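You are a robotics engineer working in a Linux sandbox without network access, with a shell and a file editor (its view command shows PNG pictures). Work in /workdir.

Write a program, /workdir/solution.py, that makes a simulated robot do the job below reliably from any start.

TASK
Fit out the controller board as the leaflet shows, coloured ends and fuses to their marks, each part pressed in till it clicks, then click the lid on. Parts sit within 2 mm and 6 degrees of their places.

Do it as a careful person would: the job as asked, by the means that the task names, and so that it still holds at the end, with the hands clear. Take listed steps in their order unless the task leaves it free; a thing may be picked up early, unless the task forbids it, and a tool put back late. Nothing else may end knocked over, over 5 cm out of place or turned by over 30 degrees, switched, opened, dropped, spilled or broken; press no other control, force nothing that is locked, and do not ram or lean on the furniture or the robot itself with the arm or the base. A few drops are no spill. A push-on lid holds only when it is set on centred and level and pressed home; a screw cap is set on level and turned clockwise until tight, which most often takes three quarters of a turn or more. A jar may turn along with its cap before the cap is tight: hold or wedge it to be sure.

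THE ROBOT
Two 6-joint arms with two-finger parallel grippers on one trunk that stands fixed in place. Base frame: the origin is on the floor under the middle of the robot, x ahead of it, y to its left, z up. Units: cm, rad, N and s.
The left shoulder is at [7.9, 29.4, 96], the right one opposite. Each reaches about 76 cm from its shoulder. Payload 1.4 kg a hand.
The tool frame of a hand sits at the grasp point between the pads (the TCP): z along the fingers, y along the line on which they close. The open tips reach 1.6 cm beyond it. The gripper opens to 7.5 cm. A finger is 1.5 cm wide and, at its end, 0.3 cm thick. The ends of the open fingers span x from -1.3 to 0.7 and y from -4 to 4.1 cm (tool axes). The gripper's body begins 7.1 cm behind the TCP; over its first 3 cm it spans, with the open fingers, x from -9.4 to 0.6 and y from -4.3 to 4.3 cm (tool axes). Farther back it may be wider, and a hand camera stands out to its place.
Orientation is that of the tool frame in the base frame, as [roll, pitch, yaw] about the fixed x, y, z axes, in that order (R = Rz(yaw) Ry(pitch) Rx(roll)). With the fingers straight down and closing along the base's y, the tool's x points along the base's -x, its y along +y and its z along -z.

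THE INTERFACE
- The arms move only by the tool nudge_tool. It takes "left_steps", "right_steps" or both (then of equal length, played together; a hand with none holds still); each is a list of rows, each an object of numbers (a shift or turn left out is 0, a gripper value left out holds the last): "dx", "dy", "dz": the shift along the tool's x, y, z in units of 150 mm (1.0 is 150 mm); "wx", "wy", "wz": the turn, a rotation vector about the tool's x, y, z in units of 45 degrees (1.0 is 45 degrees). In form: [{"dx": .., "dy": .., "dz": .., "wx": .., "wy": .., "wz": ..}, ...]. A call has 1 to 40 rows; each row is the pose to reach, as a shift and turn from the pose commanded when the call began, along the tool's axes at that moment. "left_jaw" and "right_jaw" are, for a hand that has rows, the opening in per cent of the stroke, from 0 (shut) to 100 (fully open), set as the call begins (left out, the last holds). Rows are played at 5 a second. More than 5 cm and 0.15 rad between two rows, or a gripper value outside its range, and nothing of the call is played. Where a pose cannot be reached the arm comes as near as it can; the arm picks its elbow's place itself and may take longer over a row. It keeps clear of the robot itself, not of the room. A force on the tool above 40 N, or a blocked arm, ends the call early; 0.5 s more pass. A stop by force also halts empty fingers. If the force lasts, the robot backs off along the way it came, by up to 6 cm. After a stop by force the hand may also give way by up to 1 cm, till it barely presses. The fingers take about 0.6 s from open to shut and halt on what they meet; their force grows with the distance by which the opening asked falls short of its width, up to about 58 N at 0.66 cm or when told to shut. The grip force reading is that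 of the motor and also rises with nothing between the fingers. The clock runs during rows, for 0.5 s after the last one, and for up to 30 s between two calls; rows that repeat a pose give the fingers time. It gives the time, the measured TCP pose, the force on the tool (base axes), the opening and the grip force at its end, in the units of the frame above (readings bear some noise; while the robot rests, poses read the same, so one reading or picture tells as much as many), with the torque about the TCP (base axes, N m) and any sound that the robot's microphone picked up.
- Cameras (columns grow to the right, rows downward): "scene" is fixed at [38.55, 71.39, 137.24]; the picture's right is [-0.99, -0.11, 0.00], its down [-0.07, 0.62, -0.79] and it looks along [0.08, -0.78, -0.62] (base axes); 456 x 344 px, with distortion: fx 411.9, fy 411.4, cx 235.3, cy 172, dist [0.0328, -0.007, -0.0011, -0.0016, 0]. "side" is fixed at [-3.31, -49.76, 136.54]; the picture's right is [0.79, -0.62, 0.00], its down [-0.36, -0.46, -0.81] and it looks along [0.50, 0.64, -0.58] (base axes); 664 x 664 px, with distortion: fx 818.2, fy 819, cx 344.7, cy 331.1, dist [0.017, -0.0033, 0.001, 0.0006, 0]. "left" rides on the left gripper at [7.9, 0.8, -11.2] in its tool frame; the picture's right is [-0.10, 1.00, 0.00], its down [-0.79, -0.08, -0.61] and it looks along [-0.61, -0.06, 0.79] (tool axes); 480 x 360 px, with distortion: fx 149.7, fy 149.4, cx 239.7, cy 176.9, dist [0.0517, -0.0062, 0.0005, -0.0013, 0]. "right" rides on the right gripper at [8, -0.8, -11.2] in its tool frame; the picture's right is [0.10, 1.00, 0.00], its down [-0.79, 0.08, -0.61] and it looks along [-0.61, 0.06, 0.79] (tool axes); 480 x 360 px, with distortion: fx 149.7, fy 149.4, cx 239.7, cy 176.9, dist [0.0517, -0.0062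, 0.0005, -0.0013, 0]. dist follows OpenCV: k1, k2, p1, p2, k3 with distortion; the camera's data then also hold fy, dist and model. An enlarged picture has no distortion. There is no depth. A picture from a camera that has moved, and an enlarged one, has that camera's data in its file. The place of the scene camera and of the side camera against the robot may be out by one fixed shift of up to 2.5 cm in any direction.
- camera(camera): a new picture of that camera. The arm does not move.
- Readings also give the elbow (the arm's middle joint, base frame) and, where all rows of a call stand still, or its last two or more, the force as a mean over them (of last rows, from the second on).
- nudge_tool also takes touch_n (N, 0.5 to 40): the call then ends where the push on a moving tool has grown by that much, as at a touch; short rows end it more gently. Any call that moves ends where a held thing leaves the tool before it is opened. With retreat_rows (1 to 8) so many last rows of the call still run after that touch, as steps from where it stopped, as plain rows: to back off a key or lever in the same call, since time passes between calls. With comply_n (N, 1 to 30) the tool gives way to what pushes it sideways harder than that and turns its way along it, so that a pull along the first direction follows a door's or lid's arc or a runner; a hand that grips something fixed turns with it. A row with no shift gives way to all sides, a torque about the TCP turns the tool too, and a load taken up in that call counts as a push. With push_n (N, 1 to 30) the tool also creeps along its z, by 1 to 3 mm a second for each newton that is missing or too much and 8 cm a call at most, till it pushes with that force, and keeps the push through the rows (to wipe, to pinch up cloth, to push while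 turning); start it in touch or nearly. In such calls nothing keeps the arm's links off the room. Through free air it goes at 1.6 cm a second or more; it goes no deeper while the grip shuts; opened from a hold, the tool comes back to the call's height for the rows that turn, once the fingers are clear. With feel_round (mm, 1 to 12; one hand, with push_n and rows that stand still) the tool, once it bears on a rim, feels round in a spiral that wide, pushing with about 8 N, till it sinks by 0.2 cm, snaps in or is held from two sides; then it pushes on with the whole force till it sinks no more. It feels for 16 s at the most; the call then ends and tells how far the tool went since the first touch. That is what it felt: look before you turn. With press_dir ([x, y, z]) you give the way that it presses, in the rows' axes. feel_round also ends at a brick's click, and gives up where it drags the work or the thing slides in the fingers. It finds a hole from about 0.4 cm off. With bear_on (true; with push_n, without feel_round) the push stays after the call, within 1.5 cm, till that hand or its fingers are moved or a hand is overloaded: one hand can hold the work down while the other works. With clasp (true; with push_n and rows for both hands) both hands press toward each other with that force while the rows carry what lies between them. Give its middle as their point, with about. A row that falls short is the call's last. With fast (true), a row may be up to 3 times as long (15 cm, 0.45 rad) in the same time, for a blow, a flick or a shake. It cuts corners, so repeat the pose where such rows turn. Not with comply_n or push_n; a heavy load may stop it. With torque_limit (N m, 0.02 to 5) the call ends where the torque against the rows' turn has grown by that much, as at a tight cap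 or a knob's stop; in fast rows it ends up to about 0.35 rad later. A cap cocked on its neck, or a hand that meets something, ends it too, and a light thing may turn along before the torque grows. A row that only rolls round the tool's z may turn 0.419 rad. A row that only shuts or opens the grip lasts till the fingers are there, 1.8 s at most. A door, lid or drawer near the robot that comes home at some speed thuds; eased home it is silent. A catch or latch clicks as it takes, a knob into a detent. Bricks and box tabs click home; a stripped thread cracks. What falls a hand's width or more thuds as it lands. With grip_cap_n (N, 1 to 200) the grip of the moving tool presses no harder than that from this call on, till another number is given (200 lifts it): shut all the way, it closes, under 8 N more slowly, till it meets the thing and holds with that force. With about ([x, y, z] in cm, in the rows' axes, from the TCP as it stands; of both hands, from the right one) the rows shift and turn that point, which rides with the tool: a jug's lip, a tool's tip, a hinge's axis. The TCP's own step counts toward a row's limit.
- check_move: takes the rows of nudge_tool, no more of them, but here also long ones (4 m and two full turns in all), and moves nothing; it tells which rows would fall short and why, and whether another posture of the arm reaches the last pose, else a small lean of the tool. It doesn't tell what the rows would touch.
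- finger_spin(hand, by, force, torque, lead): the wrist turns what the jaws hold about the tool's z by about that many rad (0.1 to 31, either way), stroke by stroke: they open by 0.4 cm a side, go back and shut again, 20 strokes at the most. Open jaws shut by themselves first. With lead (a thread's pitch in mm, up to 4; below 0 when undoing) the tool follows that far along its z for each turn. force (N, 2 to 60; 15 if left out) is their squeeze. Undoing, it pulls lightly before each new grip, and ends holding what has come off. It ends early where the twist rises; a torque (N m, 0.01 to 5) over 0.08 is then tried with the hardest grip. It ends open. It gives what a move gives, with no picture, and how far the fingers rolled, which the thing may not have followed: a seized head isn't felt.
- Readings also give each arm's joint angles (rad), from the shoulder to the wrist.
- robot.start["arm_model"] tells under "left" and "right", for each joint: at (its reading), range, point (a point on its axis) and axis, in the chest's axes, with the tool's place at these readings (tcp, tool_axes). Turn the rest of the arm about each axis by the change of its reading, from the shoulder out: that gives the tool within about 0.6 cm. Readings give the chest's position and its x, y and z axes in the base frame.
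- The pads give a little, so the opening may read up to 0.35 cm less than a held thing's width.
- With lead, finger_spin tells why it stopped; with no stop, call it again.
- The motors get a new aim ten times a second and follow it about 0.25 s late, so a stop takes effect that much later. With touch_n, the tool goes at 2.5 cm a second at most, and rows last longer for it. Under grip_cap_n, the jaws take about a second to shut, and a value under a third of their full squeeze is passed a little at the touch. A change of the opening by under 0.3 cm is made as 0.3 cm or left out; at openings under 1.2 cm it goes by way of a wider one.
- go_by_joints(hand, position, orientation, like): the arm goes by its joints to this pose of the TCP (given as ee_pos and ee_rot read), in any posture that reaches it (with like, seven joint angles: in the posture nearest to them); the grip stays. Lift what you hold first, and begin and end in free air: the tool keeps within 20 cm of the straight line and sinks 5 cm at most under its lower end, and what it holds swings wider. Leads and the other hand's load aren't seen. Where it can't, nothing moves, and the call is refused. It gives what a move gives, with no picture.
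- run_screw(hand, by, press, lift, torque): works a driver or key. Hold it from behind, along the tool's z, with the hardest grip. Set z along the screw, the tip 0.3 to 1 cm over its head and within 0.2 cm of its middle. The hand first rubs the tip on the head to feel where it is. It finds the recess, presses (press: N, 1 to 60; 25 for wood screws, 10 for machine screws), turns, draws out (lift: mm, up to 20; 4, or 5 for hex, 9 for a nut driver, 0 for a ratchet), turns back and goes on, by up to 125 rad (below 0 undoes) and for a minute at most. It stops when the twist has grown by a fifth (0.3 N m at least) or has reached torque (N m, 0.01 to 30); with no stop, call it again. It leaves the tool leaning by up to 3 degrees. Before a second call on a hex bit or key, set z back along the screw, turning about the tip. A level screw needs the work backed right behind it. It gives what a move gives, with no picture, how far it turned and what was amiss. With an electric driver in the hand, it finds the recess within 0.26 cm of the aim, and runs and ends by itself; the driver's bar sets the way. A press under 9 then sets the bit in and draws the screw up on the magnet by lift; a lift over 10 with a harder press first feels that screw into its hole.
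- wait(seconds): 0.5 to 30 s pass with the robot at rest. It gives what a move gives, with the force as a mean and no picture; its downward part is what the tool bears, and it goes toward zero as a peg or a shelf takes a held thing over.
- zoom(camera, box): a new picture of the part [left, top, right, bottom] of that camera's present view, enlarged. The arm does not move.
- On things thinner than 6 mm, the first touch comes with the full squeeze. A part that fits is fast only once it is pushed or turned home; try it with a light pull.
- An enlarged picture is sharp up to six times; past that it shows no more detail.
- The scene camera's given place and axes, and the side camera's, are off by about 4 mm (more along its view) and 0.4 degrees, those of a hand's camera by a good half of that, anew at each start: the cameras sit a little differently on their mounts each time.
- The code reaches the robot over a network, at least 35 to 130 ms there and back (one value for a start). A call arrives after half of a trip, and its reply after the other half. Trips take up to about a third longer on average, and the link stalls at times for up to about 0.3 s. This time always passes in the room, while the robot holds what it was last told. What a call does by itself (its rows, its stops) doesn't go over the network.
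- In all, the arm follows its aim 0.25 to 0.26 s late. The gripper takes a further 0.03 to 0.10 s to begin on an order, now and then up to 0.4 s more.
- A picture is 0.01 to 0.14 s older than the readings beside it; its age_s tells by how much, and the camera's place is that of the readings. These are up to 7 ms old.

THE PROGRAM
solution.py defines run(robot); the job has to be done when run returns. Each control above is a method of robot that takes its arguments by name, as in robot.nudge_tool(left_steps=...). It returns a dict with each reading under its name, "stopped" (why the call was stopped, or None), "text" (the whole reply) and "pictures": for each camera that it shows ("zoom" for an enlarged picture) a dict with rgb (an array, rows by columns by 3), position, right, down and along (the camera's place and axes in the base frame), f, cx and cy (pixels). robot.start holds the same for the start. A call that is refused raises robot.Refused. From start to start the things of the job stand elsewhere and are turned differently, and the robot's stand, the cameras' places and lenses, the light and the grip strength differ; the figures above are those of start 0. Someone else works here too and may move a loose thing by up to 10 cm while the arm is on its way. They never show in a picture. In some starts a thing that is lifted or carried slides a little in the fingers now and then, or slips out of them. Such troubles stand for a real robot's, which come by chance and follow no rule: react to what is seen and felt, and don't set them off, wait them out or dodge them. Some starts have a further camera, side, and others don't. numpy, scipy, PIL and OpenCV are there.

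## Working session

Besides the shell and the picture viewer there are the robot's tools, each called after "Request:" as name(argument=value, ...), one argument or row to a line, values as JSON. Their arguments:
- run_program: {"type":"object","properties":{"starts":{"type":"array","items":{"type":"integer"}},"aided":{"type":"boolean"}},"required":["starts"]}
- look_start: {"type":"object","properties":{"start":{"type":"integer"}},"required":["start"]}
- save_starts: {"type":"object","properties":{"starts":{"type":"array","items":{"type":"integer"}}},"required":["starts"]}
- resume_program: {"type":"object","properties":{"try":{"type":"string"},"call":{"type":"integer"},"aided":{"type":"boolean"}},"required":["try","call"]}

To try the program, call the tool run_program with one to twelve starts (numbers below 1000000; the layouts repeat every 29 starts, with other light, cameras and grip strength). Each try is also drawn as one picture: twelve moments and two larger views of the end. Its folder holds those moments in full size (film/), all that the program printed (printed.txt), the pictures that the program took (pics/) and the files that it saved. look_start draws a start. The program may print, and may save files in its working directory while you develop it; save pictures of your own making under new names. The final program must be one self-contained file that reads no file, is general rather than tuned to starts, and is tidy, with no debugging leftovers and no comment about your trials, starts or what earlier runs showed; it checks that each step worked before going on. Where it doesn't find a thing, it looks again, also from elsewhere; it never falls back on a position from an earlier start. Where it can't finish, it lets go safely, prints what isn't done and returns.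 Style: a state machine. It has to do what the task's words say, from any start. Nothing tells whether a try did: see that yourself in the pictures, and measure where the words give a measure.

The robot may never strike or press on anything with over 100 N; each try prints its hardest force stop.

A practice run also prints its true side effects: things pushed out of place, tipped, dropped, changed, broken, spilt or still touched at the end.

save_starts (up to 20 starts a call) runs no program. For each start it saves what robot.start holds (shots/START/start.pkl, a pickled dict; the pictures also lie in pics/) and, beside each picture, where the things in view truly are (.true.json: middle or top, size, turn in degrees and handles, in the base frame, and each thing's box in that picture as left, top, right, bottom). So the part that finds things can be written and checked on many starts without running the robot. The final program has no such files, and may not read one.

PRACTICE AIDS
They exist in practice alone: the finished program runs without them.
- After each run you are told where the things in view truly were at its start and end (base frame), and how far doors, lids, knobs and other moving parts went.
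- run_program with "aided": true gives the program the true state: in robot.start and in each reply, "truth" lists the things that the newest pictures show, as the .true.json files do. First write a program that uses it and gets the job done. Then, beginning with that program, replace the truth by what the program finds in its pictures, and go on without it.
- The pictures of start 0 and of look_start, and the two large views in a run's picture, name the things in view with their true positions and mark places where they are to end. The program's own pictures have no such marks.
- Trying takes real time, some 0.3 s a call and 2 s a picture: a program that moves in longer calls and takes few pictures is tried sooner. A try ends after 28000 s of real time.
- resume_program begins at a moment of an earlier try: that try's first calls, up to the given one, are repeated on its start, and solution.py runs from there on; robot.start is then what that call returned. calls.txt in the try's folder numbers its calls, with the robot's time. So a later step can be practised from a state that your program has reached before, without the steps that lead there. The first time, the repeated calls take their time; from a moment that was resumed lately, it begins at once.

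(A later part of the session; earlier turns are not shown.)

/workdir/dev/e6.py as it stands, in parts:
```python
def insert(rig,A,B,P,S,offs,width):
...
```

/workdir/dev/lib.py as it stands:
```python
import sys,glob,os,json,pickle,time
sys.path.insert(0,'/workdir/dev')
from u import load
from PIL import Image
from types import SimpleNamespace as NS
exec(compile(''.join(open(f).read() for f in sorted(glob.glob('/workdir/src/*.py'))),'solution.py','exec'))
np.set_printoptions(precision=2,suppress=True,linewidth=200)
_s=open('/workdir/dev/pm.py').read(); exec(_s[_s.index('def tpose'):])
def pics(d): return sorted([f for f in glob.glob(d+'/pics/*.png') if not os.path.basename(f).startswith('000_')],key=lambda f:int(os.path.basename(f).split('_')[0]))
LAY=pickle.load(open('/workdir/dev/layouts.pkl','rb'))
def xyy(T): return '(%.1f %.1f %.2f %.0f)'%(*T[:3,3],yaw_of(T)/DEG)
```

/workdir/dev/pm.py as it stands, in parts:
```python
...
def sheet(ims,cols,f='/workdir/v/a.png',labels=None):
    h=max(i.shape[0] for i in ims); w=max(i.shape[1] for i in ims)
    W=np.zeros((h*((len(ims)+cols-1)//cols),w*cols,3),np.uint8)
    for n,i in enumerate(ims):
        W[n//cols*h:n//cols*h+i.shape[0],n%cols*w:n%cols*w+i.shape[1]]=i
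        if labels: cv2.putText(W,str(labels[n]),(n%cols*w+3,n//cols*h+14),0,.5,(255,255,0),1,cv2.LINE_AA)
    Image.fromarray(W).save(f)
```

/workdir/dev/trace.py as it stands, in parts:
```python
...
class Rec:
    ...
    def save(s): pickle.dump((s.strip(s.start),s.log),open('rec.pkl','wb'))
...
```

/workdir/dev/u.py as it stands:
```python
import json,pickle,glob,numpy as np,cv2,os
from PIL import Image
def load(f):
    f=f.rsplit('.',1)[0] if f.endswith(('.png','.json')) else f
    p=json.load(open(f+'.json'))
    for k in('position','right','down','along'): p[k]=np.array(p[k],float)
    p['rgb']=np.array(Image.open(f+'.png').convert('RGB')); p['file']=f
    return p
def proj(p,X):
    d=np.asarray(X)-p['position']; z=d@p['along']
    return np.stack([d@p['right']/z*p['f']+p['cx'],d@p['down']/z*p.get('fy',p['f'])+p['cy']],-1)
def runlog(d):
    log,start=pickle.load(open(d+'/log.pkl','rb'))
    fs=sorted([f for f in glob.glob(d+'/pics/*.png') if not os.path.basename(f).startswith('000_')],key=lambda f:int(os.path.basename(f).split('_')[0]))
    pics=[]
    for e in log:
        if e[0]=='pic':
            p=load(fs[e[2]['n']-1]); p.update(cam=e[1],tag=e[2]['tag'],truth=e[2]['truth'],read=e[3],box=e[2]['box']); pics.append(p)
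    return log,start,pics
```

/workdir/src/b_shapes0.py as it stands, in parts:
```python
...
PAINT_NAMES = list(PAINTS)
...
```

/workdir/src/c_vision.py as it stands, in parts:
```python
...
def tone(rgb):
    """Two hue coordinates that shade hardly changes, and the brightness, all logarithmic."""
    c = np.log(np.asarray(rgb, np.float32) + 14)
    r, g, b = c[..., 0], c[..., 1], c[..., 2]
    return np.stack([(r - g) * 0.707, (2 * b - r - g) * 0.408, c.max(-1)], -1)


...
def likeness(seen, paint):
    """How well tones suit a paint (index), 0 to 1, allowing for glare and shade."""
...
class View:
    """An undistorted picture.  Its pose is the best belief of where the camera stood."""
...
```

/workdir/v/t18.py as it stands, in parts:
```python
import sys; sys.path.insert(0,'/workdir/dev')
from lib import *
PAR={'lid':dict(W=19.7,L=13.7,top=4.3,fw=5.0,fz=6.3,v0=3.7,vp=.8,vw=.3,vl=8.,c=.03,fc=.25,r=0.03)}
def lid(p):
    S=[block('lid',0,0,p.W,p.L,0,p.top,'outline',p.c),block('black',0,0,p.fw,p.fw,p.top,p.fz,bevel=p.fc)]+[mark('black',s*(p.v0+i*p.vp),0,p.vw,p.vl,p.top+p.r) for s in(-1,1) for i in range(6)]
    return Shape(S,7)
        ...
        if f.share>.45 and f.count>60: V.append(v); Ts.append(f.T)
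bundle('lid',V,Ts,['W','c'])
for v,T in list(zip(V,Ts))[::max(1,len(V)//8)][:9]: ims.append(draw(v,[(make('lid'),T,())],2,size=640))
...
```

View /workdir/v/a.png

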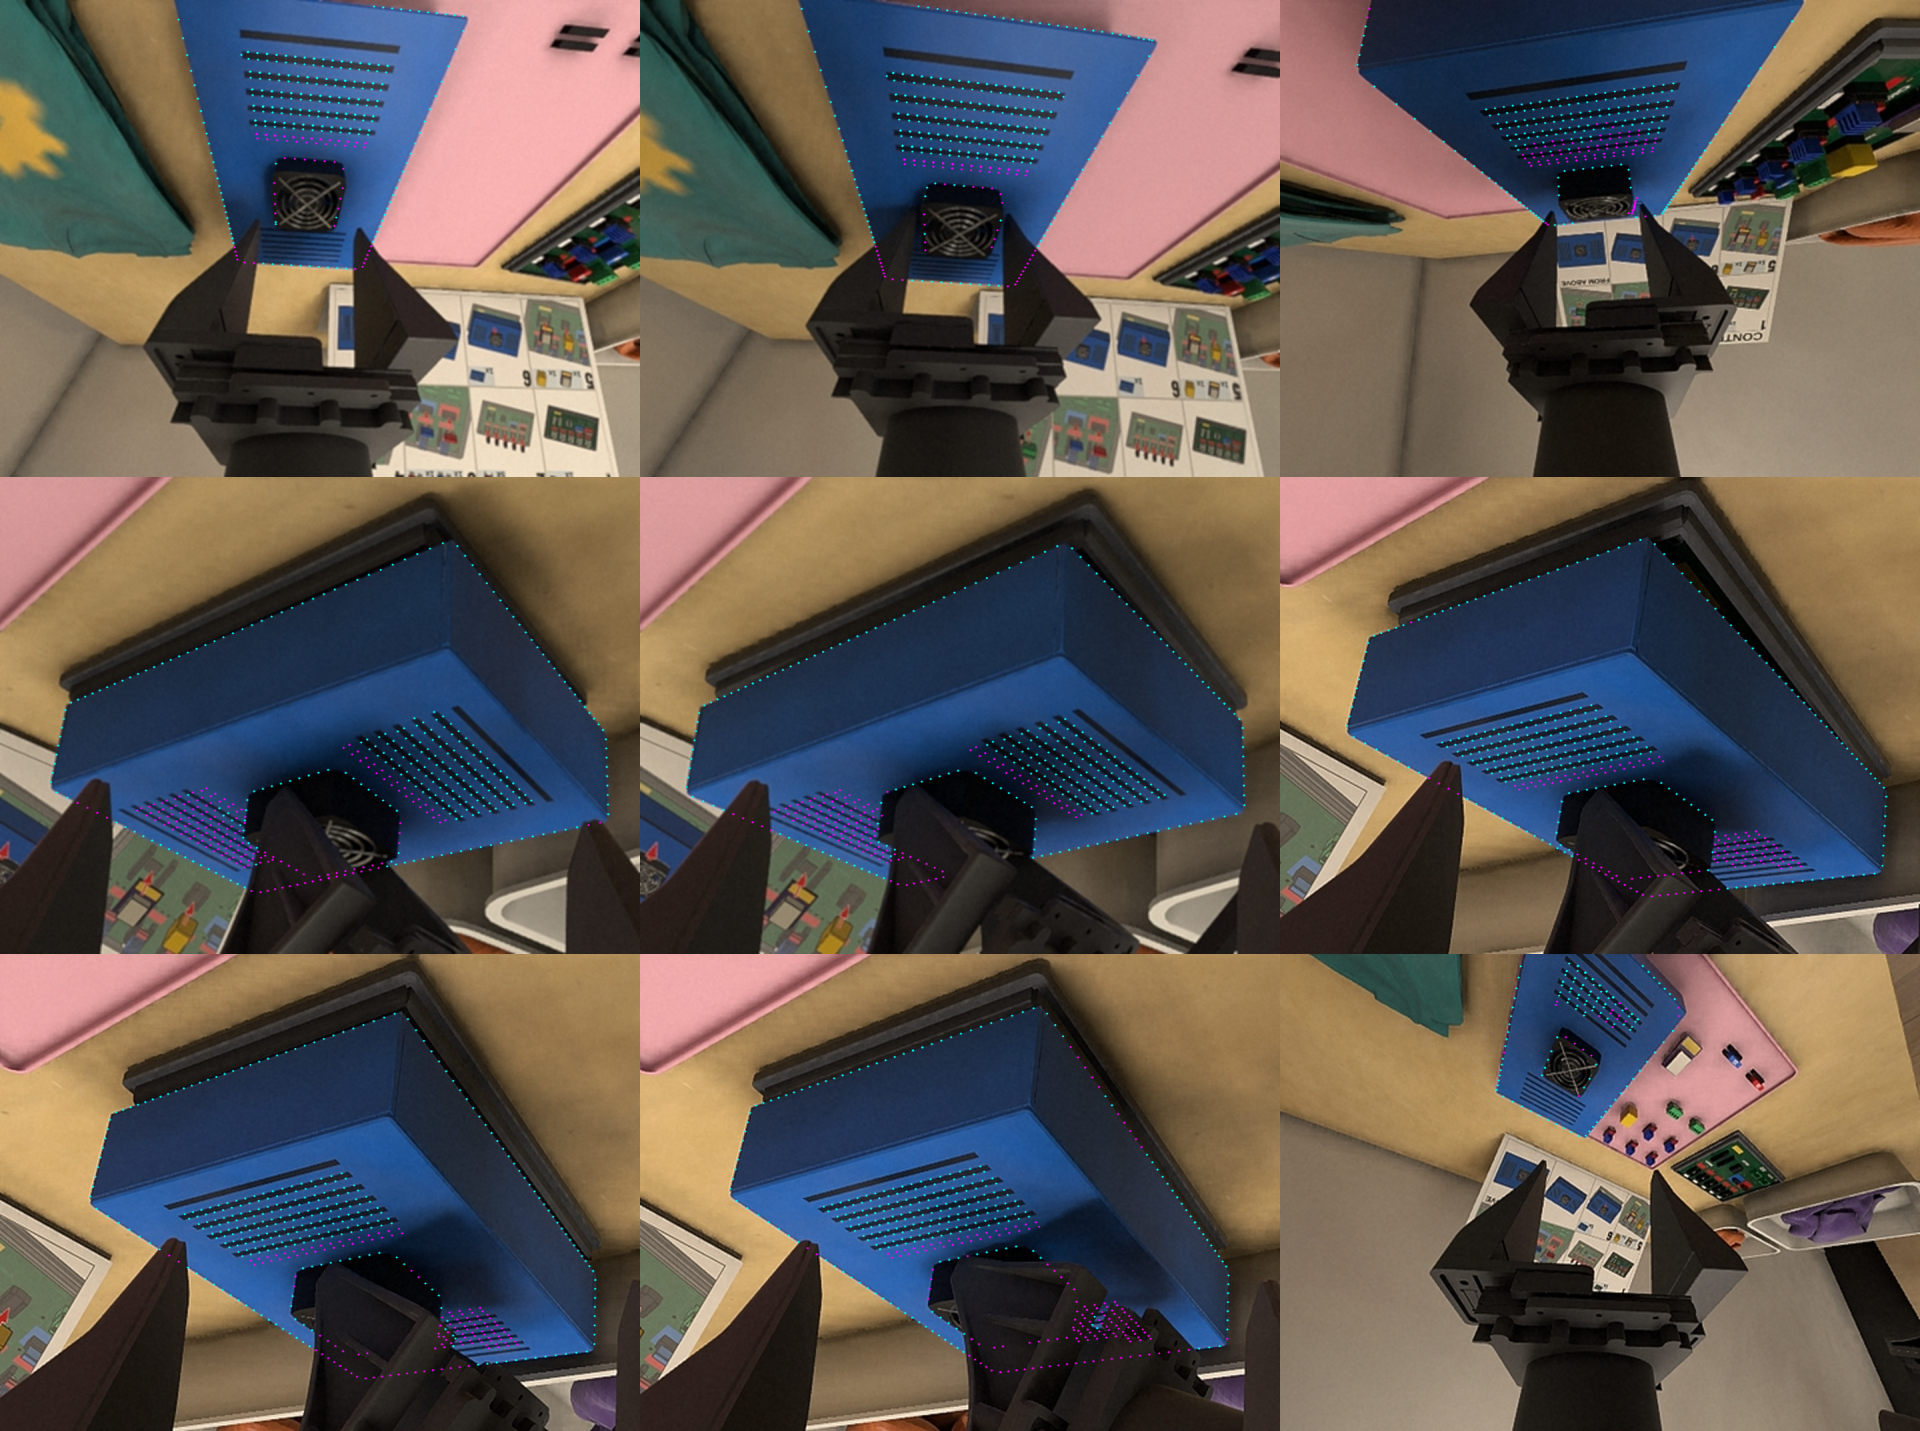

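```bash
cd /workdir && sed -i "s/v0=3.7,/v0=4.5,vx=0,/; s/s\*(p.v0+i\*p.vp),0/p.vx+s*(p.v0+i*p.vp),0/; s/\['W','c'\])/['v0','vp','fw'])/; s/^        print(s,i+1.*//" v/t18.py && python3 v/t18.py; cat > v/t19.py <<'EOF'
import sys; sys.path.insert(0,'/workdir/dev')
from lib import *
fs=pics('runs/011_start5'); o=[]
for i,f in enumerate(fs):
    v=View(load(f)); t=tone(v.rgb[110:250,170:310])
    if likeness(t,PAINT_NAMES.index('green')).mean()>.08 and likeness(t,PAINT_NAMES.index('pink')).mean()>.1: o.append(i+1)
print(o)
sheet([cv2.resize(load(fs[i-1])['rgb'][::-1,::-1][80:260,150:330],(300,300),interpolation=cv2.INTER_CUBIC) for i in o[::3][:12]],6,labels=o[::3])
EOF
python3 v/t19.py
```

```text
lid 26 [0.27 0.77] W=19.592 L=13.524 top=3.960 fz=6.284 vx=-0.029 vw=0.266 vl=7.981? c=-0.285 fc=0.242 r=0.178
[52, 176, 177, 178, 179, 180, 181, 182, 183, 184, 185, 186, 187, 197, 198, 199, 200, 201, 202, 203, 204, 205, 206, 207, 208]
```

View /workdir/v/a.png

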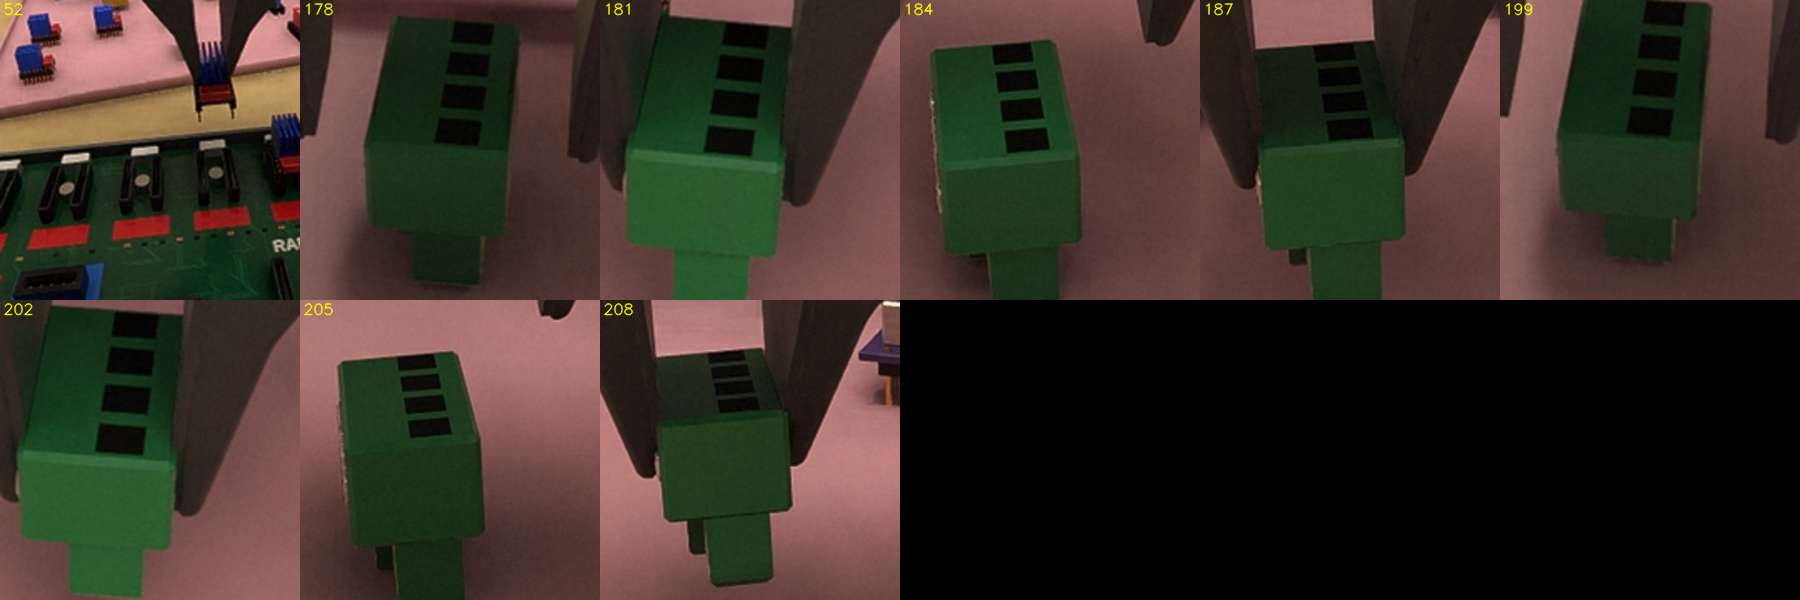

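```bash
cd /workdir && sed -i "s/\['v0','vp','fw'\])/['v0','vp','fw','c','vx'])/; s/p.top,'outline',p.c/p.top,'all',p.c/" v/t18.py && python3 v/t18.py; sed -i "s/\['v0','vp','fw','c','vx'\])/['W','fw','c'])/; s/c=.03,fc/c=.0,fc/" v/t18.py; python3 v/t18.py; python3 - <<'EOF'
from PIL import Image
im=Image.open('/workdir/v/a.png'); im.crop((0,477,1280,954)).resize((1920,715),Image.LANCZOS).save('/workdir/v/a.png')
EOF
```

```text
lid 26 [0.27 0.78] W=19.736 L=13.792 top=4.254 fz=6.338 vw=0.266 vl=8.022? fc=0.088 r=0.090
lid 26 [0.26 0.78] L=13.753 top=4.228 fz=6.328 v0=4.483 vx=-0.007 vp=0.800 vw=0.266 vl=8.019? fc=0.100 r=0.091
```

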